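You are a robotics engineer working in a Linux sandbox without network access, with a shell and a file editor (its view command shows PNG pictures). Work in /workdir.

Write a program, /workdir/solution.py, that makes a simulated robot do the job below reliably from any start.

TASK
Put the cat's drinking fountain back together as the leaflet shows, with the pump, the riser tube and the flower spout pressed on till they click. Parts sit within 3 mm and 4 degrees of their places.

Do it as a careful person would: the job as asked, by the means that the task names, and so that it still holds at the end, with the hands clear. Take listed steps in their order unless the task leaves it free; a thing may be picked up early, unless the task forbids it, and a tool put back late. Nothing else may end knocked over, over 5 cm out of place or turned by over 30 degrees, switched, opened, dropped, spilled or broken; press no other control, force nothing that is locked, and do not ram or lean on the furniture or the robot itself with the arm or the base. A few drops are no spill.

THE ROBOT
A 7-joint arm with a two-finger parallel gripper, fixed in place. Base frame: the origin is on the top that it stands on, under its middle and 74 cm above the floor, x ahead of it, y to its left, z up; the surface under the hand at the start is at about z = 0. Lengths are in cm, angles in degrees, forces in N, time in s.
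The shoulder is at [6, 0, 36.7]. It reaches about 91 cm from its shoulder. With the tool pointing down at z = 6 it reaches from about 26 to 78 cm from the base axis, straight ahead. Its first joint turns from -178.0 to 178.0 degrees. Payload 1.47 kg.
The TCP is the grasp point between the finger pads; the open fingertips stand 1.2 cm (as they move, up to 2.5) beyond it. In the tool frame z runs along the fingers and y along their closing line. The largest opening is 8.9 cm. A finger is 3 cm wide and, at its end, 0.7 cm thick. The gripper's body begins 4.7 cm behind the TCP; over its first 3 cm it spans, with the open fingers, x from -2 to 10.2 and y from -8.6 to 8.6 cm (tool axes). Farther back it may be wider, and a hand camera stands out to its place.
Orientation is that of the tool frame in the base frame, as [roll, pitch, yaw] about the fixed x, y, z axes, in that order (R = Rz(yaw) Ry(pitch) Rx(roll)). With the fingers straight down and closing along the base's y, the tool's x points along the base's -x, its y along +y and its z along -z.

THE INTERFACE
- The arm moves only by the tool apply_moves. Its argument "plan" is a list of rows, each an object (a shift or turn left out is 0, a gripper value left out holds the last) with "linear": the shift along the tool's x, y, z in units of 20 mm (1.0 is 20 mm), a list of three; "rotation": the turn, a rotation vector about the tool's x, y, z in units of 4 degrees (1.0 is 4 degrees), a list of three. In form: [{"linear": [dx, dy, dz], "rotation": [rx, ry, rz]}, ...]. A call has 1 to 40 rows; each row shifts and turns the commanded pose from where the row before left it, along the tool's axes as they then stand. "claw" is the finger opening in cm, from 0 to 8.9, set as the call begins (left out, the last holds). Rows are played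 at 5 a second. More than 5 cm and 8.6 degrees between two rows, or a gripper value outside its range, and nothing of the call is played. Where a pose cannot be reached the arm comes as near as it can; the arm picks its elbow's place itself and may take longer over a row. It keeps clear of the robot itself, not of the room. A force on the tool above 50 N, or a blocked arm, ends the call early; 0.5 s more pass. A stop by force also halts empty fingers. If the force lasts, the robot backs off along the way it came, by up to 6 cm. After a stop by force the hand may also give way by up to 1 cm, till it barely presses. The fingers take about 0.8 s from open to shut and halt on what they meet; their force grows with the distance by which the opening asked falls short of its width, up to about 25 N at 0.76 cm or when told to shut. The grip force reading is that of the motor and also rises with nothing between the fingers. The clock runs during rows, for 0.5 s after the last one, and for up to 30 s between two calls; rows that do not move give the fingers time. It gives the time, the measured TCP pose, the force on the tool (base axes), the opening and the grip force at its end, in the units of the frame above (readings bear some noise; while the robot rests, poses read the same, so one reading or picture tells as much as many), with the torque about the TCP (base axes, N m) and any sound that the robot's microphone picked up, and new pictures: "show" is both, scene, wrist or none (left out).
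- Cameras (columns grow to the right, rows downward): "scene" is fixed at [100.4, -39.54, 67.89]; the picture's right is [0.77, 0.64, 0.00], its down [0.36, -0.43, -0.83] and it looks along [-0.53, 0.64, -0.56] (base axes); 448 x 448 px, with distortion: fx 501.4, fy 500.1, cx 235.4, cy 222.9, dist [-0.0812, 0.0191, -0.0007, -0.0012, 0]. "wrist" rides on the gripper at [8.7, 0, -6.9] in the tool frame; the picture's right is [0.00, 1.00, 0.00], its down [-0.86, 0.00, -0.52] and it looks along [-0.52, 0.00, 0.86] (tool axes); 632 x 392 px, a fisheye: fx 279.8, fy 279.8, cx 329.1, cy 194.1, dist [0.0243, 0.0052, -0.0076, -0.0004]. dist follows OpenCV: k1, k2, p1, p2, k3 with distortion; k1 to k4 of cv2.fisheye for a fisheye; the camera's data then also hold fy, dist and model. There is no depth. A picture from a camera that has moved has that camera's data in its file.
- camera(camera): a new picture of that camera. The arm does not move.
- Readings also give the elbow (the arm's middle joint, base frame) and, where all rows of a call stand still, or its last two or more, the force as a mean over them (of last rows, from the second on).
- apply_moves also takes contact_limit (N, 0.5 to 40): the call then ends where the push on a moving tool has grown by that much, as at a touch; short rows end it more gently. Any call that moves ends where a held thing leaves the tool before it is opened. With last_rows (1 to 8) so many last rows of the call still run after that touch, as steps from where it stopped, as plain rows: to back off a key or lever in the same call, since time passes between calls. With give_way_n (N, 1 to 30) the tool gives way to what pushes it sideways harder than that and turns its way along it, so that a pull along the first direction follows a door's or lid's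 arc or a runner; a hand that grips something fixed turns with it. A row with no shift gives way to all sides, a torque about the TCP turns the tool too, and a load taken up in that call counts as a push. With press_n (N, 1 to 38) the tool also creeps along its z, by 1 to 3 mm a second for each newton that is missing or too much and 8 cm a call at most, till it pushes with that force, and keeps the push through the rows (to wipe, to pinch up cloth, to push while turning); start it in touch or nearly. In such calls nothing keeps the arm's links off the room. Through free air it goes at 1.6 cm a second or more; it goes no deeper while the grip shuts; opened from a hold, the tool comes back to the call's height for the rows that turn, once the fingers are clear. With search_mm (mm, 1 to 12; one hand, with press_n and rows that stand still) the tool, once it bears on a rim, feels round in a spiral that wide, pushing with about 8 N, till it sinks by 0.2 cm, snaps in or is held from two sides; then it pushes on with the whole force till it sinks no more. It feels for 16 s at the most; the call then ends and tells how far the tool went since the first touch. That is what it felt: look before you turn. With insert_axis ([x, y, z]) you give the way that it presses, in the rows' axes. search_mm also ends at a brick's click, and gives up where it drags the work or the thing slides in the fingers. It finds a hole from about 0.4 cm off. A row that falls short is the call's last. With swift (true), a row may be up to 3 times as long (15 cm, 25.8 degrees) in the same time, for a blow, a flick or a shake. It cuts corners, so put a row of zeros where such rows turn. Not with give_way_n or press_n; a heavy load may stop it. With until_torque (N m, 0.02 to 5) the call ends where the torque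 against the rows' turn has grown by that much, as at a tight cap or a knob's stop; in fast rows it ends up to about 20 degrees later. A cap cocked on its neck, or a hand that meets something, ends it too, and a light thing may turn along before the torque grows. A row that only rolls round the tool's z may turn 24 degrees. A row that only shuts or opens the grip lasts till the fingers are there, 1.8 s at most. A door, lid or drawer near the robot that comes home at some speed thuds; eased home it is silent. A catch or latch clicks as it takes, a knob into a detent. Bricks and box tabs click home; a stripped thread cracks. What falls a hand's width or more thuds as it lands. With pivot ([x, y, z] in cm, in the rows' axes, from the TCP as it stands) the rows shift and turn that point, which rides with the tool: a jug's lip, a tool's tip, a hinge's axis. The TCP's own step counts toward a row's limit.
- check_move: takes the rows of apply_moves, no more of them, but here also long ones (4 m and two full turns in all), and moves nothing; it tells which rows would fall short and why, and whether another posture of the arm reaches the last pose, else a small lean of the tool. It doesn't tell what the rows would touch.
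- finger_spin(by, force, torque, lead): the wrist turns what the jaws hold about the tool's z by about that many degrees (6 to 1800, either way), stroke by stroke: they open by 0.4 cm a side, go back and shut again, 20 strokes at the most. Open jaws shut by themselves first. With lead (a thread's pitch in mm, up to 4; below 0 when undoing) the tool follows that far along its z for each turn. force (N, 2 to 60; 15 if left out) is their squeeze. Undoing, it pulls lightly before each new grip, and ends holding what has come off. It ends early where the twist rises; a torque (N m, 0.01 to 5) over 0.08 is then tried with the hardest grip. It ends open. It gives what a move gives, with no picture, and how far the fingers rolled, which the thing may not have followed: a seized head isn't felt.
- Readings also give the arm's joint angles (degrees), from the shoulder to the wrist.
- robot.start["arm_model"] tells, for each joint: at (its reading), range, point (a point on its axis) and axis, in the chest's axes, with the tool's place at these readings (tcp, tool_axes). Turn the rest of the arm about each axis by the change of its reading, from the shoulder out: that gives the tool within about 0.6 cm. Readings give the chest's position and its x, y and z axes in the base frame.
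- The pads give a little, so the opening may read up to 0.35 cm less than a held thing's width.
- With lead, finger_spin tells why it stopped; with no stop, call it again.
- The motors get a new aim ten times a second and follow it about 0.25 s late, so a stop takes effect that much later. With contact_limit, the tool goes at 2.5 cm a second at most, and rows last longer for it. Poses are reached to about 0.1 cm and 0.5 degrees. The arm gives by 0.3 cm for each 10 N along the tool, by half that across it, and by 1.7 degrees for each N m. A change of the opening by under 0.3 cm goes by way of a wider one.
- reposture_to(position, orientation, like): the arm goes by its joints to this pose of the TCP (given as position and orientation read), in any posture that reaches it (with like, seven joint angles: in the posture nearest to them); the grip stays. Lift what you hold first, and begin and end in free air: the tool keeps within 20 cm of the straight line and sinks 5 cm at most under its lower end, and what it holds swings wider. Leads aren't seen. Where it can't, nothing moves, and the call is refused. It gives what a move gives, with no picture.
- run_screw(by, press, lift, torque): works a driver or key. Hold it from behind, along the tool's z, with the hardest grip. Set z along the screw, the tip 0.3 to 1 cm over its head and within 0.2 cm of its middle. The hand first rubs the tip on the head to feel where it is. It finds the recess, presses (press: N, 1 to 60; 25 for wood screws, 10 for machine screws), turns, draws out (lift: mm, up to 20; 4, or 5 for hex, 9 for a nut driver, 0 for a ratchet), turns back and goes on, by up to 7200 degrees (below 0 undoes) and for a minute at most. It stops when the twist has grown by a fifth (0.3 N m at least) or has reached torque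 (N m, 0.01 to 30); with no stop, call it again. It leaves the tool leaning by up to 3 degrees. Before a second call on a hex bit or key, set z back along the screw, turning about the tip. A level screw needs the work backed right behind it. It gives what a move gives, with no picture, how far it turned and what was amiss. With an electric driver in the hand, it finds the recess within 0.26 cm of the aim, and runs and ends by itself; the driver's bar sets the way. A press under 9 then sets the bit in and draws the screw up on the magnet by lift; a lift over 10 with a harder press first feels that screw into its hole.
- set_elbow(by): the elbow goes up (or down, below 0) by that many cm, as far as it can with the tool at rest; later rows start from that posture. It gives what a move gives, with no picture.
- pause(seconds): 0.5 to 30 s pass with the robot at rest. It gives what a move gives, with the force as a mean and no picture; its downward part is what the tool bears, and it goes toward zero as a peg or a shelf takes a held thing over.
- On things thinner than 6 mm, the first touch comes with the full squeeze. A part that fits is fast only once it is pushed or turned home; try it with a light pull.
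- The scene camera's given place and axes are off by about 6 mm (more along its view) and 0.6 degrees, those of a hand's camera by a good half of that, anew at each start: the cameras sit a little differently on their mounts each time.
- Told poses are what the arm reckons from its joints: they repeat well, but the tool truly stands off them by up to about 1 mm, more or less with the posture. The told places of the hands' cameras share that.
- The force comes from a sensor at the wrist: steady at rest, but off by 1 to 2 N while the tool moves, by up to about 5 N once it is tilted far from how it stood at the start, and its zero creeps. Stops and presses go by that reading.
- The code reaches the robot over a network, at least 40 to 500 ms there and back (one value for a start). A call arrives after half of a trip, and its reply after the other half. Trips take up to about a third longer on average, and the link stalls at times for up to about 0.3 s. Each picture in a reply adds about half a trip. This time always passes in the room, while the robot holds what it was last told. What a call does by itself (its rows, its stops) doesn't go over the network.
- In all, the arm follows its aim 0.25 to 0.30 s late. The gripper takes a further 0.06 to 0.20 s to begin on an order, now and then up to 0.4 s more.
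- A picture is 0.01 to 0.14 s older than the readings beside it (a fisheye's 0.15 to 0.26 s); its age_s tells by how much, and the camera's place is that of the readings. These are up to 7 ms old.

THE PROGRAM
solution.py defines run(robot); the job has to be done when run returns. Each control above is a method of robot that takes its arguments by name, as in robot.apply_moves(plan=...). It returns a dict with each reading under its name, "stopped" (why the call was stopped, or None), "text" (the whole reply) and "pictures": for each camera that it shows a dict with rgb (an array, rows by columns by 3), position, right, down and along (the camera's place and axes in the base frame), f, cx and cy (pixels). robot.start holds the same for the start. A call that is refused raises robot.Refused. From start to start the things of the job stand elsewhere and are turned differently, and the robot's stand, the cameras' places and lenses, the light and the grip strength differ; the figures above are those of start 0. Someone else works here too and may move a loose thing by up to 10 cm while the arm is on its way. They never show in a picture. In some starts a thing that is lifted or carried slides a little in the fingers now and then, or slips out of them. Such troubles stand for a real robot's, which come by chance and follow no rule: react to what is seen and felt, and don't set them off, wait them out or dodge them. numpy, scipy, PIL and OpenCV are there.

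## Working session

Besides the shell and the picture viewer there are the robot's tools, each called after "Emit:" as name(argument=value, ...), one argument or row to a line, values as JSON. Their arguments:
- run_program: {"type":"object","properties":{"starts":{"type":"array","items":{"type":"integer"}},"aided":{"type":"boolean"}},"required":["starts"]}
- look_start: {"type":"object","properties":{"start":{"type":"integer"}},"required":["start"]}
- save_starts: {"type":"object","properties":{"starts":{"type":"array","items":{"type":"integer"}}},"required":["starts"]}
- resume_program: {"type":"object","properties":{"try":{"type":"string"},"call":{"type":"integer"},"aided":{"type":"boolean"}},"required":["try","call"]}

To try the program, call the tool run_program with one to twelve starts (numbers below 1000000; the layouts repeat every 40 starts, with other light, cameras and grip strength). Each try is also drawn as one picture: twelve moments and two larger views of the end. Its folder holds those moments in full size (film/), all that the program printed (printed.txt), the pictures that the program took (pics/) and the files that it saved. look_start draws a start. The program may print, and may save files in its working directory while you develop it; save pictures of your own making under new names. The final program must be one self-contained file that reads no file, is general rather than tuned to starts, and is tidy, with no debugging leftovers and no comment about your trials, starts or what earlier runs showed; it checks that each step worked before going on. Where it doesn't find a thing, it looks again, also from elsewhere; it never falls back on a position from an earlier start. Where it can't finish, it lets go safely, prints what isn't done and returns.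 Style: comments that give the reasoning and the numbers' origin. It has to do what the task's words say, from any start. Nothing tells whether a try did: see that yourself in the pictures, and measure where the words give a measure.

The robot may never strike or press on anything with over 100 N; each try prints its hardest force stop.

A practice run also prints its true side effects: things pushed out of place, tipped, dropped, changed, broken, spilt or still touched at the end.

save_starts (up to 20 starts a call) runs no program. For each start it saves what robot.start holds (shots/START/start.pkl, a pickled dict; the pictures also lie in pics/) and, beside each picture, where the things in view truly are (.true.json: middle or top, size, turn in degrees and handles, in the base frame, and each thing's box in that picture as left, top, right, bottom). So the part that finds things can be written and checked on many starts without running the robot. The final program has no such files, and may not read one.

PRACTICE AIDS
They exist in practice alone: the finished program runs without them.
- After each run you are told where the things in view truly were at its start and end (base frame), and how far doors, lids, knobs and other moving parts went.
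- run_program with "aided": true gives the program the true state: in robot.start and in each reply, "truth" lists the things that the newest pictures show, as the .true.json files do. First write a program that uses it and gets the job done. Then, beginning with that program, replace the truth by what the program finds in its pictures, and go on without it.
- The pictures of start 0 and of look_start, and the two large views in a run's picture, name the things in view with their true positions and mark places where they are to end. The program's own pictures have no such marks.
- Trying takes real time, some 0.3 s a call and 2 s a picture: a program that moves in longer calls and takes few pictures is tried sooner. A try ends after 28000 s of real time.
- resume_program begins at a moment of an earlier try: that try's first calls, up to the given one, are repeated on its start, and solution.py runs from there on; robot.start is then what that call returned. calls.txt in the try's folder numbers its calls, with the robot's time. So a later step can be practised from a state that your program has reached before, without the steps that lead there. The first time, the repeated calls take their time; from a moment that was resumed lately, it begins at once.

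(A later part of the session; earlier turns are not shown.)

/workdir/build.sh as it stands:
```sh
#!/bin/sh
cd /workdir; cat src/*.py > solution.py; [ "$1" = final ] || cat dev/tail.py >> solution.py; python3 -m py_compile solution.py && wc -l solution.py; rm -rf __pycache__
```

```bash
cd /workdir; sed -n 1,300p src/6_job.py
```

```text
# ---------------------------------------------------------------- the job

class Stuck(Exception):
    """The job cannot go on."""


class NoWay(Retry):
    """The arm cannot get there from its present posture."""


HIGH = 37    # the height at which the fingers pass over the plant and the leaflet
# Where a part that has met a rim is tried next: an even spiral, as dense as the fits' play of 0.07 cm asks.
SEARCH = [0.065 * np.sqrt(k) * heading(137.5 * k) for k in range(22)]
# For each part that clicks: the opening with which the fingers come down on it (astride the pump's
# outlet), the height of its top, and the part that covers it.
PUSHES = (("flower", 0, 12.5, None), ("tube", 0, 10.6, "flower"), ("pump", 2.4, 3.55, "carrier"))


def twists(name):
    """How a part may have turned between the pads: a disc that slides also turns, by up to 8 degrees."""
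    return [upright((0, 0), angle) for angle in ((0, -4, 4, -8, 8) if PARTS[name].disc else (0,))]


def within_easy_reach(point):
    return at_height(SHOULDER + np.clip(apart(point, SHOULDER), 32, 58) * heading(azimuth(point)), 0)


class Job:
    def __init__(self, robot):
        self.arm = Arm(robot)
        self.table = Table()
        self.things = self.table.things
        self.mount, self.wood = np.zeros(6), None
        self.basin_known, self.done = False, []
        self.held, self.grasp, self.in_hand = None, None, None   # in_hand: its pose in the tool's frame
        self.spoilt = []                                         # tool poses of grasps that came to nothing
        self.spots_used = []                                     # where the present part has been set down

    # ---- moving

    @property
    def body(self):
        hand = hand_points(self.arm.gap)
        return np.vstack([hand, self.in_hand.of(part_points(self.held))]) if self.held else hand

    def way_to(self, tool, then=()):
        """A route round what is known to stand in the way that the arm can follow, or None."""
        ways = self.table.ways(self.arm.aim, tool, self.body)
        return next((poses for poses in islice(ways, 3) if self.arm.can(poses + between(tool, then, 4))), None)

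    def go(self, poses):
        """Follows a route, slowly where it comes near something."""
        if poses is None:
            raise NoWay("the arm finds no way")
        body = self.body
        for near, stretch in groupby(poses, lambda pose: self.table.clearance([pose], body) < 1.5):
            if not (self.arm.creep(*stretch) if near else self.arm.follow(list(stretch))):
                raise Retry(f"the arm stopped on its way: {self.arm.stopped or 'out of reach'}")
        self.arm.raise_elbow()

    def travel(self, tool):
        self.go(self.way_to(tool))

    def unwind(self, point, spin=0):
        """Goes up, and about over a point into the posture that leaves all joints the most room."""
        arm, point = self.arm, within_easy_reach(point)
        column = [Pose(at_height(arm.aim.p, z), arm.aim.R) for z in np.arange(arm.aim.p[2], HIGH, 3)]
        if self.basin_known and column and self.table.clearance(column, self.body) < 0:
            self.travel(Pose(at_height(point, max(arm.aim.p[2], 20)), tool_axes(azimuth(point) + spin_of(arm.aim))))
        arm.move(Pose(at_height(arm.aim.p, max(HIGH, arm.aim.p[2])), arm.aim.R))
        arm.reposture(Pose(at_height(point, HIGH), tool_axes(azimuth(point) + spin)))

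    def lift_clear(self):
        """Lifts the held part off the table, or out of the basin and off the tube."""
        pose = self.arm.aim @ self.in_hand
        over_basin = self.basin_known and apart(pose.p, self.things["basin"].p) < 8.5 + PARTS[self.held].radius / 2
        rise = (12 if over_basin else 3) - pose.of(part_points(self.held))[:, 2].min()
        if rise > 0:
            self.arm.move(self.arm.aim.shifted(rise * UP), 1)

    def back_off(self):
        """Gets the hand clear after a step that failed."""
        arm = self.arm
        if self.held and arm.held_gap:
            self.lift_clear()
        else:
            self.held = None
            if arm.gap < 1 or arm.held_gap:
                arm.grip(min(arm.gap + OPEN_BY, 8.9))
            arm.move(backed(arm.aim, 6), 1.5)

    # ---- looking

    def look(self):
        view = View(self.arm.picture(), self.arm.gap, self.mount, self.wood)
        self.wood = view.wood if self.wood is None else self.wood
        return view

    def look_from(self, tools):
        """Pictures from those of the poses that the arm gets to, in one sweep of the wrist."""
        views = []
        for tool in sorted(tools, key=spin_of, reverse=bool(spin_of(self.arm.aim) > 0)):
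            with suppress(NoWay):
                self.travel(tool)
                views.append(self.look())
        return views

    def look_round(self, point, height):
        """Pictures all round a point; the camera looks inward past the fingers."""
        return self.look_from([Pose(at_height(point, height), tool_axes(azimuth(point) + spin))
                               for spin in (-135, -45, 45, 135)])

    def overviews(self, hints):
        """Looks round from high above one place after another: the hints, then all the arm's range."""
        self.arm.grip(8.9)
        for count, hint in enumerate(hints + [SHOULDER + 45 * heading(angle) for angle in (0, 45, -45, 90, -90)]):
            point = within_easy_reach(hint)
            if count or not self.basin_known:
                self.unwind(self.things["basin"].p if self.basin_known else point, -135)
            views = self.look_round(point, HIGH)
            if len(views) > 1:
                yield point, views

    def places(self, name, views, middle, reach, count):
        """Where a thing may stand by its colours: in reach, and not where another one is."""
        chart = Chart(views, middle, reach, 0.4 if reach > 20 else 0.25)
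        allowed = np.abs(np.linalg.norm(chart.xy - SHOULDER[:2], axis=-1) - 50) < 40
        for other, pose in self.things.items():
            if other != name:
                allowed &= np.linalg.norm(chart.xy - pose.p[:2], axis=-1) > SHAPES[other].radius
        return chart.candidates(LOOKS[name], allowed, count)

    def spot(self, name, views, middle, reach):
        """Notes a part that stands on the table within reach of a point; tells whether there is one."""
        for point in self.places(name, views, middle, reach, 12):
            found = locate(views, name, point)
            # Far views can disagree by 0.5 cm. That costs support, but nothing else looks like a disc.
            if found.support > (0.4 if PARTS[name].disc else GOOD_FIT):
                self.things[name] = found.pose
                return True
        return False

    def spot_parts(self, views, middle):
        for name in sorted(PARTS, key=lambda name: -PARTS[name].radius):
            if name not in self.things:
                self.spot(name, views, middle, 70)

    def backdrop(self, name, point):
        """What a part is seen against: the wood, or the grey of the basin or a disc."""
        return "grey" if any(other != name and SHAPES[other].disc and apart(point, pose.p) < SHAPES[other].radius - 0.5
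                             for other, pose in self.things.items()) else "wood"

    def traces(self, name, views, middle, reach):
        """The points that show a part's colours, however it lies: on the table, then on other things."""
        part, others = PARTS[name], {other: pose for other, pose in self.things.items() if other != name}
        look = [(colour, 0, 0, radius, share) for colour, radius, share in FALLEN_LOOKS[name]]
        # On the table it has wood all round it, once all that is known to be something else is left out.
        bare = views
        for corners in [box_points(*STAND.T, 5)] + [pose.of(part_points(other)) for other, pose in others.items()]:
            bare = [view.without(corners) for view in bare]
        size = max(part.radius, part.height / 2)
        wood = [("wood", 0, size + out, size + out + 1, 0.9) for out in (0.5, 1.5, 2.5)]
        chart = Chart(bare, middle, reach, 0.25)
        yield from chart.candidates(look + wood, self.table.room_at(chart.xy) > 0, 2, lifts=(0.9, 1.5))
        chart = Chart(views, middle, reach, 0.25)
        if not part.disc:
            look = [(AGAINST_GREY.get(colour, colour), *ring) for colour, *ring in look]
        for other, pose in others.items():
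            if SHAPES[other].disc or part.disc:
                away, top = np.linalg.norm(chart.xy - pose.p[:2], axis=-1), pose.p[2] + SHAPES[other].height
                allowed = away < SHAPES[other].radius + (part.radius if part.disc else -1)
                lifts = np.arange(1.3, top + 2.5, 1.2)
                yield from chart.candidates(look, allowed, 3 if other == "basin" else 1, lifts=lifts)

    def best_fits(self, name, views, points):
        """The fits of a fallen part at such points, the best first; a sure one ends the search."""
        fits = []
        for point in points:
            fits.append(locate_fallen(views, name, point, self.backdrop(name, point)))
            if fits[-1].support > SURE_FIT:
                break
        return sorted(fits, key=lambda found: -found.support)

    def examine(self, name, point):
        """Looks closely from several sides at what may be a part; notes it and tells if it is one."""
        part = PARTS[name]
        self.arm.grip(8.9)
        views = self.look_from(self.table.viewpoints(point, 19 + part.radius))
        if not views:
            return False
        found = self.best_fits(name, views, chain([point], self.traces(name, views, point, 6 + part.radius)))[0]
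        if found.support < 0.4:
            return False
        self.things[name] = found.pose
        if self.is_seated(name, found.pose):
            self.done.append(name)
        return True

    def find_part(self, name):
        """Finds a part that has fallen or gone, beginning below the hand."""
        for middle, views in self.overviews([self.arm.aim.p, self.things["basin"].p]):
            self.spot_parts(views, middle)
            self.table.note(views)
            poses = [self.things.pop(name)] if name in self.things else []
            if not poses:
                fits = self.best_fits(name, views, self.traces(name, views, middle, 40))
                poses = [found.pose for found in fits[:3] if found.support > 0.3]
            if any(self.examine(name, pose.of(PARTS[name].middle)) for pose in poses):
                return
        raise Stuck(f"the {name} was not found")

    @property
    def stage(self):
        """The name of what there is to see of the basin by now."""
        return "basin with lid" if "lid" in self.done else "basin with tube" if "tube" in self.done else "basin"

    def seat_of(self, name, yaw=0.0):
        return self.things["basin"] @ upright(PARTS[name].seat, yaw, PARTS[name].seat[2])

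    def is_seated(self, name, pose):
        off = self.seat_of(name).inverse() @ pose
        return np.linalg.norm(off.p) < 0.35 and off.tilt < 4

    def place_basin(self, pose):
        self.things["basin"] = pose
        self.things.update({name: self.seat_of(name) for name in self.done})

    def find_basin(self):
        """Finds the basin and the parts. The basin, seen from eight sides, also shows how the
        camera sits on its mount."""
        for name in ["basin"] + self.done:
            self.things.pop(name, None)
        scene = View(self.arm.picture("scene"))
        hints = Chart([scene], (35, 0), 75, 0.5).candidates(LOOKS[self.stage], least=0.02)
        centred = (3, 3, 0, 0, 0, 0)
        for middle, high in self.overviews(hints):
            for point in self.places(self.stage, high, middle, 50, 3):
                for view in high:
                    view.set_mount(self.mount)
                found = fit(high, self.stage, upright(point), centred, (20, 14, 10, 7, 5, 5), mount_freedom=0.4)
                if found.support < GOOD_FIT:
                    continue
                self.mount = found.mount
                self.place_basin(found.pose)
                self.table.note(high + [scene])
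                low = self.look_round(found.pose.p, 15 + 3 * ("tube" in self.done))
                if len(low) < 2:
                    raise NoWay("the hand cannot get over the basin")
                found = fit(high + low, self.stage, found.pose, centred, (10, 7, 5, 5), mount_freedom=0.4)
                found = fit(high + low, self.stage, locate(low, self.stage, found.pose.p).pose,
                            windows=(3, 2, 2, 2), mount_freedom=0.4)
                self.mount = found.mount
                self.place_basin(found.pose)
                self.spot_parts(high, middle)
                self.table.note(high + low)
                self.basin_known = True
                return
        raise Stuck("the basin was not found")

    def check_part(self, name, view):
        """Brings a loose part's pose up to date from a near picture; tells how far it was off."""
        before = self.things[name]
        found = fit([view], name, before, windows=(7, 4, 3, 2), behind=self.backdrop(name, before.p))
        if not stands(before):
            # One picture tells little of a part that lies; the grip will show whether it is there.
            self.things[name] = found.pose if found.support > SURE_FIT else before
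        else:
            self.things[name] = found.pose
            if found.support < SURE_FIT and not self.spot(name, [view], before.p, 14) and found.support < 0.3:
                del self.things[name]
                raise Retry(f"the {name} is no longer where it was")
            now = self.things[name]
            self.things[name] = upright(now.p, before.yaw + wrap(now.yaw - before.yaw, PERIODS[name][0]))
        return apart(self.things[name].p, before.p)

    def check_basin(self, view):
        """Brings the basin's pose up to date. Past a held disc, only enough of it shows to tell
        that it is still there."""
        if self.held:
            view = view.without((self.arm.pose @ self.in_hand).of(1.05 * part_points(self.held)))
        found = fit([view], self.stage, self.things["basin"], (1, 1, 0, 0, 0, 1))
        self.basin_known = found.support > 0.35
        if not self.basin_known:
            raise Retry("the basin is no longer where it was")
        if not self.held or not PARTS[self.held].disc:
            self.place_basin(found.pose)

    def check_hold(self, behind):
        """Brings the held part's pose in the hand up to date, and gives the picture. A part slides
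        straight down; only a disc is large enough to show more than that in one picture."""
        view, pose = self.look(), self.arm.pose @ self.in_hand
        freedom = (0.1, 0.1, 0.3, 1, 1, 3) if PARTS[self.held].disc else (0, 0, 0.3, 0, 0, 0)
        fits = [fit([view], self.held, pose.shifted(-slide * UP) @ twist, freedom, behind=behind)
                for slide in (0, 0.3, 0.6, 0.9) for twist in twists(self.held)]
        best = max(found.support for found in fits)
        if best > 0.25:
            self.in_hand = self.arm.pose.inverse() @ next(found.pose for found in fits if found.support > best - 0.1)
        return view
```

```bash
cd /workdir; sed -n 300,560p src/6_job.py
```

```text
        return view

    # ---- taking and setting down

    def choose_grasp(self, name):
        """The best grasp that the arm has a way to. Before it makes do with a poorer one, it takes up
        the posture that suits the best."""
        pose = self.things[name]

        def untried(grasp):
            tool = pose @ grasp.tool
            return all(np.linalg.norm(tool.p - old.p) > 1.5 or np.linalg.norm(turn_of(tool.R.T @ old.R)) > 25
                       for old in self.spoilt)

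        def first_within_reach(grasps):
            return next((grasp for grasp in grasps if self.way_to(
                backed(pose @ grasp.tool, LOOK_FROM), then=[pose @ grasp.tool]) is not None), None)

        for kind in [square_grasps] + [rough_grasps] * (not PARTS[name].disc):
            grasps = list(filter(untried, self.table.grasps(name, pose, kind)))[:25]
            if grasps:
                grasp = first_within_reach(grasp for grasp in grasps[:4] if grasp.detour < grasps[0].detour + 5)
                if grasp is None:
                    self.unwind(pose.p, spin_of(pose @ grasps[0].tool))
                    grasp = first_within_reach(grasps)
                if grasp is not None:
                    return grasp
        self.spoilt.clear()
        raise NoWay(f"the hand finds no way to the {name}")

    def take(self, name):
        """Takes a part and lifts it."""
        part, arm = PARTS[name], self.arm
        grasp = self.grasp = self.choose_grasp(name)
        grip = grasp.tool
        if name == "foam" and grasp.direct:
            # The fingers are wider than the foam and must overhang away from the pump. Either
            # side of the foam may face the pump: take the one that spares the wrist a long turn.
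            if abs(spin_of(self.seat_of(name) @ grip)) > 90:
                flip = upright((0, 0), 180)
                self.things[name], grip = self.things[name] @ flip, flip @ grip
            grip = grip.shifted([0.65, 0, 0])
        arm.grip(grasp.width + OPEN_BY)
        self.travel(backed(self.things[name] @ grip, LOOK_FROM))
        for back in (LOOK_FROM, part.height - part.tip + 1.5, 0):
            tool = backed(self.things[name] @ grip, back)
            # Round a fallen part, the fingers may end on what it lies on.
            if back < LOOK_FROM and not arm.creep(tool) and (grasp.stood or np.linalg.norm(arm.pose.p - tool.p) > 0.8):
                self.spoilt.append(self.things.pop(name) @ grip)
                raise Retry(f"the hand met something on its way to the {name}")
            if self.check_part(name, self.look()) > (1.5 if back else 0.4):
                raise Retry(f"the {name} was moved")
        arm.grip(0)
        pose = self.things.pop(name)
        if not grasp.width - grasp.slack < arm.gap < grasp.width + 0.4:
            self.spoilt.append(pose @ grip)
            raise Retry(f"the fingers shut to {arm.gap} cm, which is not the {name}'s width")
        # The fingers have pushed the part into their middle and turned it square to them.
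        self.held, self.in_hand = name, grip.inverse()
        self.in_hand.p[::2] = arm.pose.inverse().of(pose.p)[::2]
        self.lift_clear()
        self.check_hold("wood")

    def release(self, by):
        self.arm.grip(min(self.arm.gap + by, 8.9))
        self.held = None

    def choose_spot(self):
        """A pose on the table for the held part from which it is better to take, and the way there."""
        name, hold = self.held, self.in_hand.inverse()
        rest, hand = self.grasp.rest, hand_points(self.arm.gap + OPEN_BY)
        righted = rest.tilt < (self.arm.aim @ self.in_hand).tilt - 30   # that is gain enough, wherever it then lies
        spots = [spot for spot in self.table.free_spots(name, self.arm.aim.p)
                 if all(apart(spot, old) > 5 for old in self.spots_used[-3:])]
        for spot in spots[:60]:
            for yaw in [tool_yaw(self.arm.aim)] + [azimuth(spot) + spin for spin in (0, -45, 45, -90, 90)]:
                pose = upright(spot, yaw - tool_yaw(rest @ hold)) @ rest
                tool = pose @ hold
                if not in_reach(tool) or self.table.clearance([backed(tool, back) for back in (0, 3, 6)], hand) < 1:
                    continue
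                if righted or any(grasp.direct or grasp.rest.tilt < pose.tilt - 30
                                  for grasp in self.table.grasps(name, pose)[:1]):
                    way = self.way_to(tool.shifted(2.5 * UP), then=[tool])
                    if way is not None:
                        return pose, way
        return None, None

    def set_down(self, pose):
        """Lowers the held part till it bears on something, and lets go."""
        arm = self.arm
        arm.press((pose @ self.in_hand.inverse()).shifted(-UP), 3)
        self.release(OPEN_BY)
        arm.move(backed(arm.aim, 6), 1.5)

    def set_aside(self):
        name, arm = self.held, self.arm
        pose, way = self.choose_spot()
        if pose is None:
            # Held like this it gets nowhere, so it goes back down to be taken in another way.
            pose = arm.aim @ self.in_hand
            pose = pose.shifted(-pose.of(part_points(name))[:, 2].min() * UP)
            self.spoilt.append(pose @ self.in_hand.inverse())
        else:
            self.go(way)
            self.check_hold("wood")
        self.set_down(pose)
        self.spots_used.append(pose.p)
        if self.grasp.stood and stands(pose) and not self.grasp.direct:
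            self.things[name] = pose
        else:   # it may have tipped over, or did not go in because it is not as it seemed
            self.examine(name, pose.of(PARTS[name].middle))

    # ---- putting in

    def lower_in(self, seat):
        """Lowers the held part onto its seat. Where it meets a rim, it is lifted a little and
        tried beside, so that nothing is dragged or forced."""
        name, arm = self.held, self.arm
        part = PARTS[name]
        # A click draws a part to its exact place. Against the stiff arm that can lever the pump off,
        # so such a part is let go just short of its seat, and clicked afterwards.
        end = 0.25 if part.clicks else -0.6
        height, middle, offsets = part.entry + 0.3, np.zeros(3), iter(SEARCH)
        while (offset := next(offsets, None)) is not None:
            home = (seat @ self.in_hand.inverse()).shifted(middle + offset)
            arm.move(home.shifted(height * UP), 0.3)
            if arm.press(home.shifted(end * UP)):
                return
            if name == "foam" and 0.2 < arm.pose.p[2] - home.p[2] < 0.9:
                arm.feel_in()
            if arm.pose.p[2] - home.p[2] < 0.2:
                return
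            self.check_hold("grey")
            short = (arm.pose @ self.in_hand).p[2] - seat.p[2]
            # This low on the tube a disc is centred, and trying beside would only lever the pump off.
            if short < (0.9 if part.disc else 0.25):
                return
            if short < height - 0.7:
                # It has passed one rim and met the next, so the search begins anew from here.
                middle, offsets = middle + offset, iter(SEARCH[1:])
            height = max(short, 0.3) + 0.3
            arm.move(Pose(at_height(arm.aim.p, home.p[2] + height), arm.aim.R), 0.3)
        raise Retry(f"the {name} does not go home")

    def put_in(self):
        name, arm = self.held, self.arm
        part = PARTS[name]
        yaws = [0] if name == "foam" else np.arange(0, 360, PERIODS[name][0])
        yaw = min(yaws, key=lambda yaw: abs(spin_of(self.seat_of(name, yaw) @ self.in_hand.inverse())))

        def over(height):
            return (self.seat_of(name, yaw) @ self.in_hand.inverse()).shifted(height * UP)

        clear = over(max(part.entry, 7.2 - part.seat[2]) + 2.5)
        # A disc would hide the basin, so the hand first looks from beside it.
        aside = 9 * clear.R[:, 1] * np.sign((arm.aim.p - clear.p) @ clear.R[:, 1])
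        self.travel(clear.shifted(aside * part.disc))
        self.check_basin(self.check_hold("grey"))
        if part.disc:
            arm.move(clear)
        if not arm.creep(over(part.entry + 1.2)):
            raise Retry(f"the {name} met something above its place")
        self.check_hold("grey")
        self.lower_in(self.seat_of(name, yaw))
        self.release(0.9)
        arm.move(backed(arm.aim, max(17 - arm.aim.p[2], 5)), 1.5)
        view = self.look()
        found = max((fit([view], name, self.seat_of(name, yaw) @ twist, (0.1, 0.1, 0.3, 2, 2, 3), behind="grey")
                     for twist in twists(name)), key=lambda found: found.support)
        # Grey on grey and partly hidden, a part in the basin may show only a third of its edges.
        if found.support < 0.2 or not self.is_seated(name, found.pose):
            raise Retry(f"the {name} is not seen in its place")
        self.done.append(name)
        self.spots_used.clear()
        self.place_basin(self.things["basin"])
        if name != "flower":
            self.check_basin(view)

    @property
    def loose(self):
        """Whether a part is in whose click has not been heard, or has been heard to pop since."""
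        return self.arm.clicks < sum(PARTS[name].clicks for name in self.done)

    def click_home(self):
        """Pushes with the fingertips on the parts that click, the last one first: only a push on the
        part itself closes its joint."""
        arm, basin = self.arm, self.things["basin"].p
        over = Pose(at_height(basin, 18), tool_axes(azimuth(basin) + np.clip(spin_of(arm.aim), -120, 120)))
        for force, (name, gap, top, cover) in product((4, 8), PUSHES):
            if self.loose and name in self.done and cover not in self.done:
                self.travel(over)
                arm.grip(gap, holds=False)
                touch = Pose(at_height(basin, top + fingertip(gap)), over.R)
                if arm.creep(touch.shifted(0.6 * UP)):
                    arm.press(touch.shifted(-0.7 * UP), force)
                arm.move(over, 1.5)
        if self.loose:
            name = self.done[-1]
            if not PARTS[name].disc:
                raise Stuck("a joint does not click")
            self.take(name)   # the loose one lies below the discs
            self.done.pop()

    # ---- the whole

    def step(self):
        """Does the next thing that the state of the job calls for."""
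        name = next((name for name in PARTS if name not in self.done), None)
        if self.held:
            self.set_aside()
        elif not self.basin_known:
            self.find_basin()
        elif self.loose:
            self.click_home()
        elif name not in self.things:
            self.find_part(name)
        else:
            self.take(name)
            if self.grasp.direct:
                self.put_in()

    def work(self):
        steps, setback = Counter(), None
        while len(self.done) < len(PARTS) or self.loose:
            steps[len(self.done)] += 1
            if steps[len(self.done)] > 20:
                raise Stuck("the same step failed again and again")
            try:
                if setback:
                    self.back_off()
                if isinstance(setback, NoWay) and self.basin_known:
                    with suppress(NoWay):
                        self.unwind(self.things["basin"].p)
                self.step()
                setback = None
            except Retry as trouble:
                print(trouble)
                setback = trouble
        self.arm.move(backed(self.arm.aim, 8), 1.5)

    def let_go(self):
        """Leaves nothing in the hand, and the hand clear."""
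        for _ in range(3):
            with suppress(Retry, self.arm.robot.Refused):
                self.back_off()
                if self.held:
                    self.set_aside()
                return


def run(robot):
    job = Job(robot)
    try:
        job.work()
    except (Stuck, robot.Refused) as trouble:
        job.let_go()
        left = [name for name in PARTS if name not in job.done]
        print(f"Stopped: {trouble}. Not in place: {', '.join(left) or 'none'}." + " A joint is open." * job.loose)
```

```bash
cd /workdir; ./build.sh final; cp solution.py /tmp/final_046.py; md5sum solution.py; grep -n "open(\|pickle\|imwrite\|truth" solution.py | head
```

```text
1576 solution.py
a2c681b2d662e57bbaaaebac28739445  solution.py
```

Emit:
run_program(
  starts=[90,91,92,93,94,95,96,97,98,99,100,101],
)

```text
start 90: the program ran to its end; ended at 340 s after 215 calls; force stops 0; side effects: none; picture: runs/046_start90/film.png
truly, at the start (base frame, cm): fountain basin middle [47.1, 8.5, 3.6], turned -40.0 degrees; foam block middle [61.9, 13.4, 1.4], turned 131.0 degrees; filter carrier middle [66.6, 27.3, 1.0], turned -127.0 degrees; carbon filter middle [19.9, -21.8, 1.2], turned -161.0 degrees; steel drinking lid middle [42.4, -14.8, 1.4], turned -135.0 degrees; cordless pump middle [47.2, 35.9, 2.0], turned -88.0 degrees; riser tube middle [38.1, 20.9, 3.5], turned -21.0 degrees; flower spout middle [57.9, -2.3, 1.4], turned -147.0 degrees
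truly, at the end (base frame, cm): fountain basin middle [47.1, 8.5, 3.6], turned -40.0 degrees; steel drinking lid middle [47.2, 8.5, 8.1], turned -115.0 degrees; flower spout middle [47.1, 8.5, 11.2], turned -82.0 degrees; leaflet middle [78.4, -13.3, 13.3], turned -135.0 degrees

start 91: the program ran to its end; ended at 371 s after 212 calls; force stops 0; side effects: none; picture: runs/046_start91/film.png
truly, at the start (base frame, cm): fountain basin middle [37.8, -29.7, 3.6], turned -174.0 degrees; foam block middle [12.3, -51.1, 1.4], turned 84.0 degrees; filter carrier middle [68.0, -25.8, 1.0], turned 180.0 degrees; carbon filter middle [-5.1, -28.3, 1.2], turned 149.0 degrees; steel drinking lid middle [16.3, -36.2, 1.4], turned -170.0 degrees; cordless pump middle [36.8, -9.3, 2.0], turned -142.0 degrees; riser tube middle [33.3, -42.3, 3.5], turned 158.0 degrees; flower spout middle [45.6, -44.9, 1.4], turned 179.0 degrees; leaflet middle [38.8, -65.6, 13.3], turned 178.0 degrees
truly, at the end (base frame, cm): fountain basin middle [37.8, -29.7, 3.6], turned -174.0 degrees; steel drinking lid middle [37.8, -29.8, 8.1], turned -129.0 degrees; flower spout middle [37.8, -29.7, 11.2], turned 139.0 degrees; leaflet middle [38.8, -65.6, 13.3], turned 178.0 degrees

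start 92: the program ran to its end; ended at 325 s after 211 calls; force stops 0; side effects: none; picture: runs/046_start92/film.png
truly, at the start (base frame, cm): fountain basin middle [44.1, -31.4, 3.6], turned 178.0 degrees; foam block middle [26.2, -15.4, 1.4], turned -172.0 degrees; filter carrier middle [70.1, -22.5, 1.0], turned -156.0 degrees; carbon filter middle [6.6, -24.9, 1.2], turned 172.0 degrees; steel drinking lid middle [24.5, -40.5, 1.4], turned -180.0 degrees; cordless pump middle [39.8, -14.1, 2.0], turned -171.0 degrees; riser tube middle [31.7, -52.3, 3.5], turned 30.0 degrees; flower spout middle [48.5, -49.8, 1.4], turned 160.0 degrees; leaflet middle [44.9, -65.8, 13.3], turned 178.0 degrees
truly, at the end (base frame, cm): fountain basin middle [44.1, -31.4, 3.6], turned 178.0 degrees; steel drinking lid middle [44.2, -31.5, 8.1], turned -167.0 degrees; flower spout middle [44.1, -31.4, 11.2], turned 134.0 degrees; leaflet middle [44.9, -65.8, 13.3], turned 178.0 degrees

start 93: the program ran to its end; ended at 360 s after 225 calls; force stops 0; side effects: none; picture: runs/046_start93/film.png
truly, at the start (base frame, cm): fountain basin middle [44.6, 1.9, 3.6], turned 136.0 degrees; foam block middle [31.5, -4.0, 1.4], turned 25.0 degrees; filter carrier middle [26.5, 25.8, 1.0], turned -22.0 degrees; carbon filter middle [59.8, -35.6, 1.2], turned -69.0 degrees; steel drinking lid middle [66.8, -4.4, 1.4], turned -45.0 degrees; cordless pump middle [42.3, 19.3, 2.0], turned -105.0 degrees; riser tube middle [60.9, 10.7, 3.5], turned 38.0 degrees; flower spout middle [24.8, 4.9, 1.4], turned -164.0 degrees; leaflet middle [64.2, 26.5, 13.3], turned -46.0 degrees
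truly, at the end (base frame, cm): fountain basin middle [44.6, 1.9, 3.6], turned 136.0 degrees; steel drinking lid middle [44.7, 1.9, 8.1], turned -44.0 degrees; flower spout middle [44.6, 1.9, 11.2], turned 137.0 degrees; leaflet middle [64.2, 26.5, 13.3], turned -46.0 degrees

start 94: the program ran to its end; ended at 369 s after 211 calls; force stops 0; side effects: none; picture: runs/046_start94/film.png
truly, at the start (base frame, cm): fountain basin middle [31.1, -40.9, 3.6], turned -168.0 degrees; foam block middle [39.3, -18.7, 1.4], turned 60.0 degrees; filter carrier middle [64.3, -30.1, 1.0], turned -178.0 degrees; carbon filter middle [-9.8, -21.6, 1.2], turned 168.0 degrees; steel drinking lid middle [10.2, -41.8, 1.4], turned -177.0 degrees; cordless pump middle [46.8, -24.7, 2.0], turned -48.0 degrees; riser tube middle [44.3, -48.2, 3.5], turned 28.0 degrees; flower spout middle [35.5, -8.3, 1.4], turned 60.0 degrees
truly, at the end (base frame, cm): fountain basin middle [31.1, -40.9, 3.6], turned -168.0 degrees; steel drinking lid middle [31.1, -41.0, 8.1], turned -153.0 degrees; flower spout middle [31.1, -40.9, 11.2], turned 13.0 degrees; leaflet middle [33.1, -64.8, 13.3], turned -175.0 degrees

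start 95: the program ran to its end; ended at 451 s after 313 calls; force stops 0; side effects: none; picture: runs/046_start95/film.png
truly, at the start (base frame, cm): fountain basin middle [54.2, -10.0, 3.6], turned 92.0 degrees; foam block middle [40.4, -12.6, 1.4], turned 10.0 degrees; filter carrier middle [83.2, -23.9, 1.0], turned 172.0 degrees; carbon filter middle [22.5, -7.1, 1.2], turned 145.0 degrees; steel drinking lid middle [31.1, -27.3, 1.4], turned -180.0 degrees; cordless pump middle [62.7, -25.7, 2.0], turned 37.0 degrees; riser tube middle [54.4, -22.2, 3.5], turned -32.0 degrees; flower spout middle [46.3, -25.5, 1.4], turned 72.0 degrees
truly, at the end (base frame, cm): fountain basin middle [54.2, -10.0, 3.6], turned 92.0 degrees; steel drinking lid middle [54.3, -10.0, 8.1], turned -178.0 degrees; flower spout middle [54.2, -10.0, 11.2], turned 133.0 degrees; leaflet middle [52.1, -50.0, 13.3], turned 177.0 degrees
the foam was moved

start 96: the program ran to its end; ended at 358 s after 227 calls; force stops 0; side effects: none; picture: runs/046_start96/film.png
truly, at the start (base frame, cm): fountain basin middle [40.0, 33.0, 3.6], turned 0.0 degrees; foam block middle [37.2, 12.7, 1.4], turned -29.0 degrees; filter carrier middle [12.4, 37.6, 1.0], turned 15.0 degrees; carbon filter middle [79.1, 21.3, 1.2], turned -9.0 degrees; steel drinking lid middle [60.0, 40.5, 1.4], turned -1.0 degrees; cordless pump middle [41.4, 46.5, 2.0], turned 111.0 degrees; riser tube middle [43.1, 19.1, 3.5], turned 31.0 degrees; flower spout middle [32.7, 47.3, 1.4], turned -54.0 degrees
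truly, at the end (base frame, cm): fountain basin middle [40.0, 33.0, 3.6], turned 0.0 degrees; steel drinking lid middle [40.0, 33.1, 8.1], turned 0.0 degrees; flower spout middle [40.0, 33.0, 11.2], turned 179.0 degrees; leaflet middle [41.0, 63.0, 13.3], turned 3.0 degrees

start 97: the program ran to its end; ended at 376 s after 229 calls; force stops 0; side effects: none; picture: runs/046_start97/film.png
truly, at the start (base frame, cm): fountain basin middle [36.1, 8.7, 3.6], turned -23.0 degrees; foam block middle [63.6, 20.8, 1.4], turned 161.0 degrees; filter carrier middle [16.3, 32.6, 1.0], turned 4.0 degrees; carbon filter middle [80.0, 14.3, 1.2], turned -32.0 degrees; steel drinking lid middle [62.2, 38.4, 1.4], turned 0.0 degrees; cordless pump middle [34.6, 30.7, 2.0], turned 85.0 degrees; riser tube middle [56.2, 10.9, 3.5], turned 64.0 degrees; flower spout middle [44.2, 32.0, 1.4], turned -134.0 degrees
truly, at the end (base frame, cm): fountain basin middle [36.1, 8.7, 3.6], turned -23.0 degrees; steel drinking lid middle [36.2, 8.8, 8.1], turned -7.0 degrees; flower spout middle [36.1, 8.7, 11.2], turned -157.0 degrees

start 98: the program ran to its end; ended at 326 s after 208 calls; force stops 0; side effects: none; picture: runs/046_start98/film.png
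truly, at the start (base frame, cm): fountain basin middle [53.0, -18.1, 3.6], turned 2.0 degrees; foam block middle [47.5, -3.9, 1.4], turned -156.0 degrees; filter carrier middle [74.6, -7.3, 1.0], turned -85.0 degrees; carbon filter middle [13.1, -24.3, 1.2], turned 180.0 degrees; steel drinking lid middle [30.5, -35.6, 1.4], turned 174.0 degrees; cordless pump middle [61.0, -31.3, 2.0], turned 18.0 degrees; riser tube middle [50.4, -46.2, 3.5], turned 27.0 degrees; flower spout middle [52.2, -38.0, 1.4], turned 137.0 degrees; leaflet middle [54.9, -61.1, 13.3], turned -179.0 degrees
truly, at the end (base frame, cm): fountain basin middle [53.0, -18.1, 3.6], turned 2.0 degrees; steel drinking lid middle [53.1, -18.2, 8.1], turned -163.0 degrees; flower spout middle [53.0, -18.1, 11.2], turned 150.0 degrees

start 99: the program ran to its end; ended at 360 s after 243 calls; force stops 0; side effects: none; picture: runs/046_start99/film.png
truly, at the start (base frame, cm): fountain basin middle [28.0, -39.5, 3.6], turned -6.0 degrees; foam block middle [11.5, -32.0, 1.4], turned -81.0 degrees; filter carrier middle [36.6, -6.3, 1.0], turned -64.0 degrees; carbon filter middle [18.8, -73.2, 1.2], turned -103.0 degrees; steel drinking lid middle [40.3, -60.0, 1.4], turned -88.0 degrees; cordless pump middle [41.9, -32.6, 2.0], turned -73.0 degrees; riser tube middle [24.4, -54.5, 3.5], turned 102.0 degrees; flower spout middle [31.6, -24.8, 1.4], turned -168.0 degrees
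truly, at the end (base frame, cm): fountain basin middle [28.0, -39.5, 3.6], turned -6.0 degrees; steel drinking lid middle [28.1, -39.6, 8.1], turned -96.0 degrees; flower spout middle [28.0, -39.5, 11.2], turned 40.0 degrees; leaflet middle [62.1, -42.0, 13.3], turned -86.0 degrees

start 100: the program ran to its end; ended at 374 s after 238 calls; force stops 0; side effects: none; picture: runs/046_start100/film.png
truly, at the start (base frame, cm): fountain basin middle [45.7, -27.7, 3.6], turned 180.0 degrees; foam block middle [47.7, -5.0, 1.4], turned -122.0 degrees; filter carrier middle [75.5, -33.2, 1.0], turned -153.0 degrees; carbon filter middle [6.5, -34.1, 1.2], turned -167.0 degrees; steel drinking lid middle [24.5, -35.5, 1.4], turned 180.0 degrees; cordless pump middle [39.7, -2.4, 2.0], turned 34.0 degrees; riser tube middle [47.9, -44.5, 3.5], turned 23.0 degrees; flower spout middle [37.9, -43.8, 1.4], turned -23.0 degrees
truly, at the end (base frame, cm): fountain basin middle [45.7, -27.7, 3.6], turned 180.0 degrees; steel drinking lid middle [45.7, -27.7, 8.1], turned -135.0 degrees; flower spout middle [45.7, -27.7, 11.2], turned -46.0 degrees; leaflet middle [49.1, -58.4, 13.3], turned -179.0 degrees
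the foam was moved

start 101: the program ran to its end; ended at 326 s after 212 calls; force stops 0; side effects: none; picture: runs/046_start101/film.png
truly, at the start (base frame, cm): fountain basin middle [39.7, -27.3, 3.6], turned 177.0 degrees; foam block middle [26.7, -15.8, 1.4], turned 165.0 degrees; filter carrier middle [60.4, -12.8, 1.0], turned -68.0 degrees; carbon filter middle [1.2, -33.4, 1.2], turned -163.0 degrees; steel drinking lid middle [19.5, -35.5, 1.4], turned 180.0 degrees; cordless pump middle [44.4, -13.3, 2.0], turned -150.0 degrees; riser tube middle [27.3, -23.1, 3.5], turned -50.0 degrees; flower spout middle [54.2, -37.9, 1.4], turned -42.0 degrees
truly, at the end (base frame, cm): fountain basin middle [39.7, -27.3, 3.6], turned 177.0 degrees; steel drinking lid middle [39.7, -27.4, 8.1], turned -137.0 degrees; flower spout middle [39.7, -27.3, 11.2], turned -47.0 degrees; leaflet middle [41.7, -59.5, 13.3], turned 179.0 degrees
```

```bash
cd /workdir; ls runs/046_start90; head -5 runs/046_start90/calls.txt | cut -c1-300; for d in runs/046_start*; do echo $d snaps $(grep -c -i snap $d/calls.txt) pops $(grep -c -i "pop" $d/calls.txt) thud $(grep -c -i thud $d/calls.txt) printed: $(cat $d/printed.txt | tr '\n' '|'); done
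```

```text
calls.txt
film
film.png
pics
printed.txt
solution.py
1 0.1 s camera
2 1.1 s apply_moves
3 2.4 s apply_moves
4 8.6 s reposture_to
5 8.8 s check_move
runs/046_start100 snaps 0 pops 0 thud 0 printed: the foam was moved|
runs/046_start101 snaps 0 pops 0 thud 0 printed:
runs/046_start90 snaps 0 pops 0 thud 0 printed:
runs/046_start91 snaps 0 pops 0 thud 0 printed:
runs/046_start92 snaps 0 pops 0 thud 0 printed:
runs/046_start93 snaps 0 pops 0 thud 0 printed:
runs/046_start94 snaps 0 pops 0 thud 0 printed:
runs/046_start95 snaps 0 pops 0 thud 0 printed: the foam was moved|
runs/046_start96 snaps 0 pops 0 thud 0 printed:
runs/046_start97 snaps 0 pops 0 thud 0 printed:
runs/046_start98 snaps 0 pops 0 thud 0 printed:
runs/046_start99 snaps 0 pops 0 thud 0 printed:
```

View /workdir/runs/046_start95/film.png

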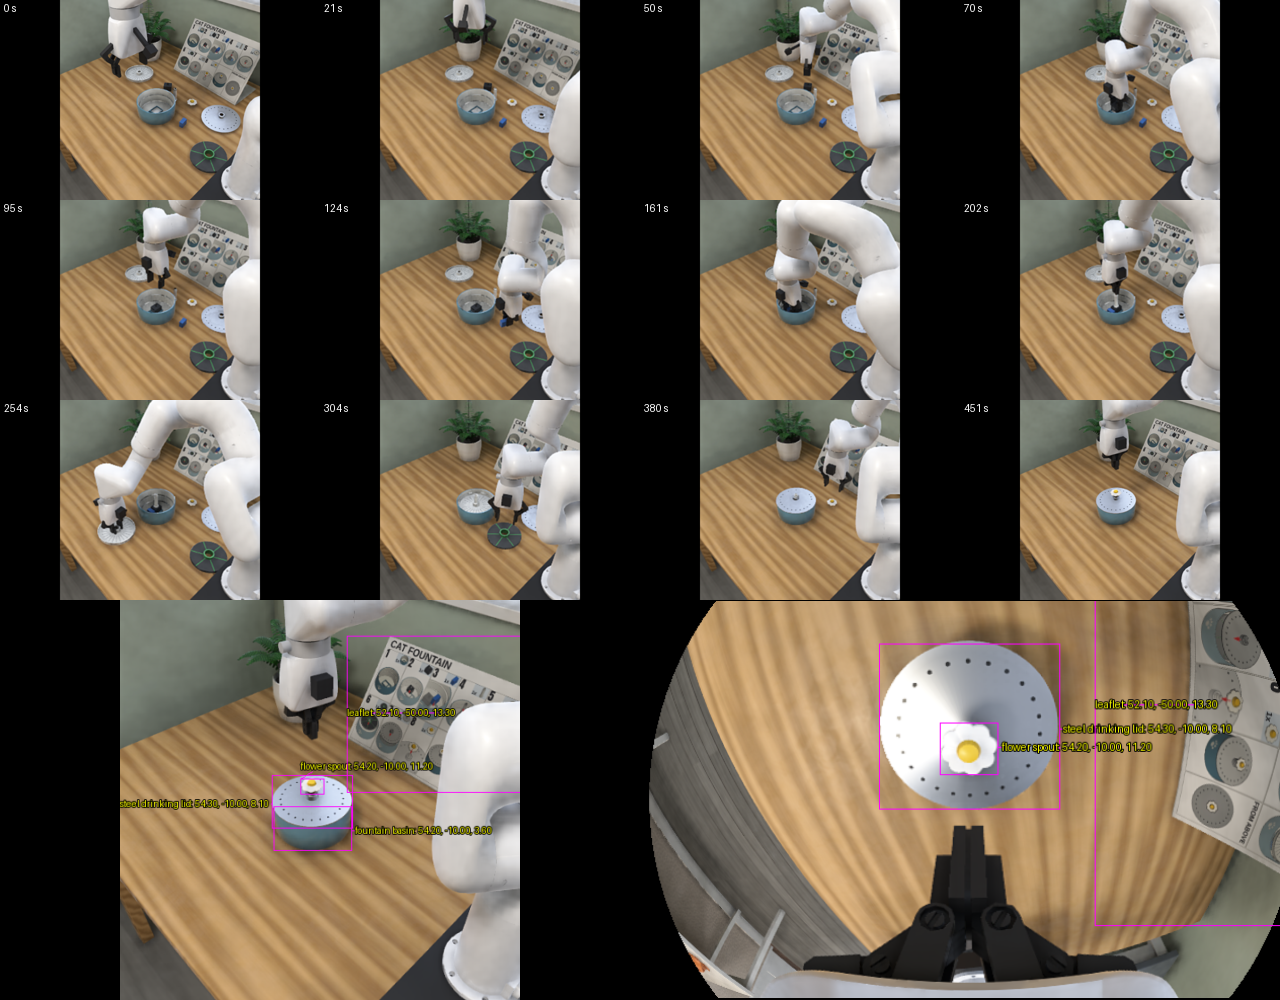

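```bash
cd /workdir; cat dev/tail.py; cat dev/clk.py; cat ev2; ls dev
```

```text
# ======== DEV TAIL
import pickle as _pk, traceback as _tb, builtins as _bi, time as _time
_NM={'basin':'basin','pump':'pump','block':'foam','tube':'tube','carrier':'carrier','filter':'filter','lid':'lid','spout':'flower','leaflet':'leaflet','fern':'fern'}
_L=open('log.txt','w',buffering=1); _S={'truth':{},'pic':0,'call':0,'job':None}
np.set_printoptions(precision=2,suppress=True,linewidth=250)
def _log(*a): _bi.print(*a,file=_L)
def print(*a): _log('PRINT',*a); _bi.print(*a)
class _Robot:
    def __init__(s,r): s.r=r; s.start=r.start; s.Refused=r.Refused
    def __getattr__(s,n):
        f=getattr(s.r,n)
        def g(**k):
            r=f(**k); _S['call']+=1
            if n=='camera':
                _S['pic']+=1; j=_S['job']
                if 'truth' in r: _S['truth']={_NM.get(t['name'].split()[-1],t['name']):t for t in r['truth']}
                _pk.dump(dict(r,room=j.table.room.astype(np.float16) if j.arm.gap>8.5 else None,plant=j.table.plant,gap=j.arm.gap,mount=j.mount,wood=j.wood,tool=(j.arm.pose.p,j.arm.pose.R),things={a:(b.p,b.R) for a,b in j.things.items()},held=j.held,in_hand=j.held and (j.in_hand.p,j.in_hand.R)),open('p%03d.pkl'%_S['pic'],'wb'))
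                _log('  #%d pic %d'%(_S['call'],_S['pic']),k['camera'])
            elif n=='check_move':
                if 'short' in r['text']: _log('  #%d check'%_S['call'],r['text'][:130].replace('\n',' | '))
            else:
                ex=[x[:110] for x in r['text'].split('\n') if x.split(':')[0] not in('t','position','orientation','contact_force','torque','finger_gap','grasp_force','joint angles','elbow','chest position','chest axes',"joints allow a turn about the tool's z of",'mean force','truth')]
                _log('  #%d'%_S['call'],n[:5],len(k.get('plan',[])),{a:b for a,b in k.items() if a not in('plan','like','position','orientation')} or '','t',r['t'],r['position'],'F',r['contact_force'],'T',r['torque'],'gap',r['finger_gap'],'J',[round(r['joint angles'][i]) for i in (2,6)],*ex)
            return r
        return g
_fit=fit; _depth=[0]
def _cmp(name,pose):
    name=name.split()[0]; t=_S['truth'].get(name)
    if not t: return ''
    c=pose.of([0,0,SHAPES[name].height/2])
    return 'err %s yaw %.1f tilt %.1f/%s'%(c-t['centre'],wrap(pose.yaw-t['yaw'],PERIODS[name][0]),pose.tilt,t['tilt'])
def fit(views,name,guess,*a,**k):
    f=_fit(views,name,guess,*a,**k)
    if not _depth[0]: _log('    fit',name.replace(' with ','+'),len(views),'sup %.2f'%f.support,'at',f.pose.p,'moved',f.pose.p-guess.p,turn_of(f.pose.R@guess.R.T),_cmp(name,f.pose))
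    return f
_lf=locate_fallen
def locate_fallen(*a,**k):
    _depth[0]+=1
    try: return _lf(*a,**k)
    finally: _depth[0]-=1
_locate=locate
def locate(views,name,point,*a,**k):
    _depth[0]+=1; f=_locate(views,name,point,*a,**k); _depth[0]-=1
    if not _depth[0]: _log('    locate',name,'sup %.2f'%f.support,'at',f.pose.p,'from',point,_cmp(name,f.pose))
    return f
def _wrap(n):
    f=getattr(Job,n)
    def g(s,*a,**k):
        _log('>',n,*[x for x in a if isinstance(x,str)]); r=f(s,*a,**k)
        if n=='find_basin': _log('    plant',s.table.plant,_S['truth'].get('fern',{}).get('centre'),'missing',[p for p in PARTS if p not in s.things],'mount',s.mount)
        if n=='choose_grasp': t=s.things[a[0]]@r.tool; _log('    grasp spin %.0f lean %.0f roll %.2f r %.1f rest %.0f'%(spin_of(t),180-t.tilt,t.R[2,1],apart(t.p,SHOULDER),r.rest.tilt),r.width,round(r.slack,1),r.direct)
        if n=='examine': _log('    examined',r,_cmp(a[0],s.things[a[0]]) if r else '')
        if n=='best_fits': _log('    traces',len(a[1]),*['| %.2f %s'%(f.support,_cmp(a[0],f.pose)) for f in r])
        return r
    setattr(Job,n,g)
for _n in list(vars(Job)):
    if callable(getattr(Job,_n)) and _n[0]!='_' and _n not in('look','travel','creep','seat_of','check_part','places','overviews','spot_parts','place_basin','check_hold','check_basin','go','way_to','backdrop','is_seated','step','work','look_from','lift_clear','look_round','traces'): _wrap(_n)
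_ch=Job.check_hold
def _c(s,*a,**k):
    b=s.in_hand; n=s.held; _depth[0]+=1; sup=[]
    global _fit
    f0=_fit
    def f1(*a,**k): r=f0(*a,**k); sup.append(round(r.support,2)); return r
    _fit=f1
    try: return _ch(s,*a,**k)
    finally:
        _fit=f0; _depth[0]-=1
        if s.held: _log('    hold',n,sup,'moved',s.in_hand.p-b.p,turn_of(s.in_hand.R@b.R.T),_cmp(n,s.arm.pose@s.in_hand))
Job.check_hold=_c
_init=Job.__init__
def _i(s,r): _init(s,r); _S['job']=s
Job.__init__=_i
_run=run
def run(robot):
    t0=_time.time()
    try: _run(_Robot(robot))
    except Exception: _log(_tb.format_exc()); _bi.print(_tb.format_exc()[-400:])
    _log('END calls',_S['call'],'pics',_S['pic'],'real',round(_time.time()-t0))
import glob,re,sys
for f in sorted(glob.glob(f'/workdir/runs/{sys.argv[1]}_*/log.txt'),key=lambda f:int(f.split('start')[1].split('/')[0])):
    o=[];ph='';name='';n=0
    for l in open(f):
        if l.startswith('> take'): name=l.split()[2]
        if l.startswith('> '):
            w=l.split()[1]
            if w=='lower_in': o.append(' '+name[:3]+':')
            if w=='click_home': o.append('/')
            ph=w
        if 'apply' in l and re.search(r"contact_limit': [48]}",l) and ph in('lower_in','click_home'): o.append(('S' if 'stopped' in l else '-') if "4}" in l else '8')
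        if 'press_n' in l: o.append('f')
        if 'snap' in l: o.append('*' if ph=='click_home' else '(snap in %s)'%ph)
        if 'pop' in l: o.append('(POP in %s)'%ph)
        if 'thud' in l: o.append('(thud)')
        if l.startswith('PRINT'): o.append(' ['+l[6:36].strip()+']')
        if l.startswith('Traceback'): o.append(' CRASH')
    print(f.split('start')[1].split('/')[0],''.join(o))
#!/bin/bash
# ev2 RUN START : compact chain of recovery events
python3 - "$@" <<'PY'
import sys,re
o=[]
for l in open(f'/workdir/runs/{sys.argv[1]}_start{sys.argv[2]}/log.txt'):
    w=l.split()
    if l.startswith('DROP'): o.append('\nDROP '+w[1])
    elif l.startswith('PRINT') and 'injected' not in l: o.append('[%s]'%l[6:50].strip())
    elif 'examined' in l: o.append('ex('+(w[-1] if w[1]=='True' else 'no')+')')
    elif 'grasp spin' in l: o.append('g(s%s l%s r%s ->%s%s)'%(w[2],w[4],w[8][:2],'IN' if w[-1]=='True' else w[10],' rough' if w[-2]!='0.4' else ''))
    elif l.startswith('> unwind'): o.append('U')
    elif l.startswith('> find_part'): o.append('F')
print(' '.join(o)[:int(sys.argv[3]) if len(sys.argv)>3 else 1800])
PY
base.py
caselib.py
cases.py
clk.py
col.py
collect.py
d1.py
d2.py
d3.py
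d4.py
drops.py
f1.py
geo.pkl
inject.py
inject2.py
ins.py
lib.py
m1.py
meas.py
mk.sh
mk2.sh
mont.py
mounts.pkl
ovlib.py
rel.py
sub.py
t1.py
t10.py
t11.py
t12.py
t13.py
t14.py
t15.py
t16.py
t17.py
t18.py
t2.py
t3.py
t4.py
t5.py
t6.py
t7.py
t8.py
t9.py
tail.py
vis0.py
x1.py
```

```bash
cd /workdir; ./build.sh
```

```text
1656 solution.py
```

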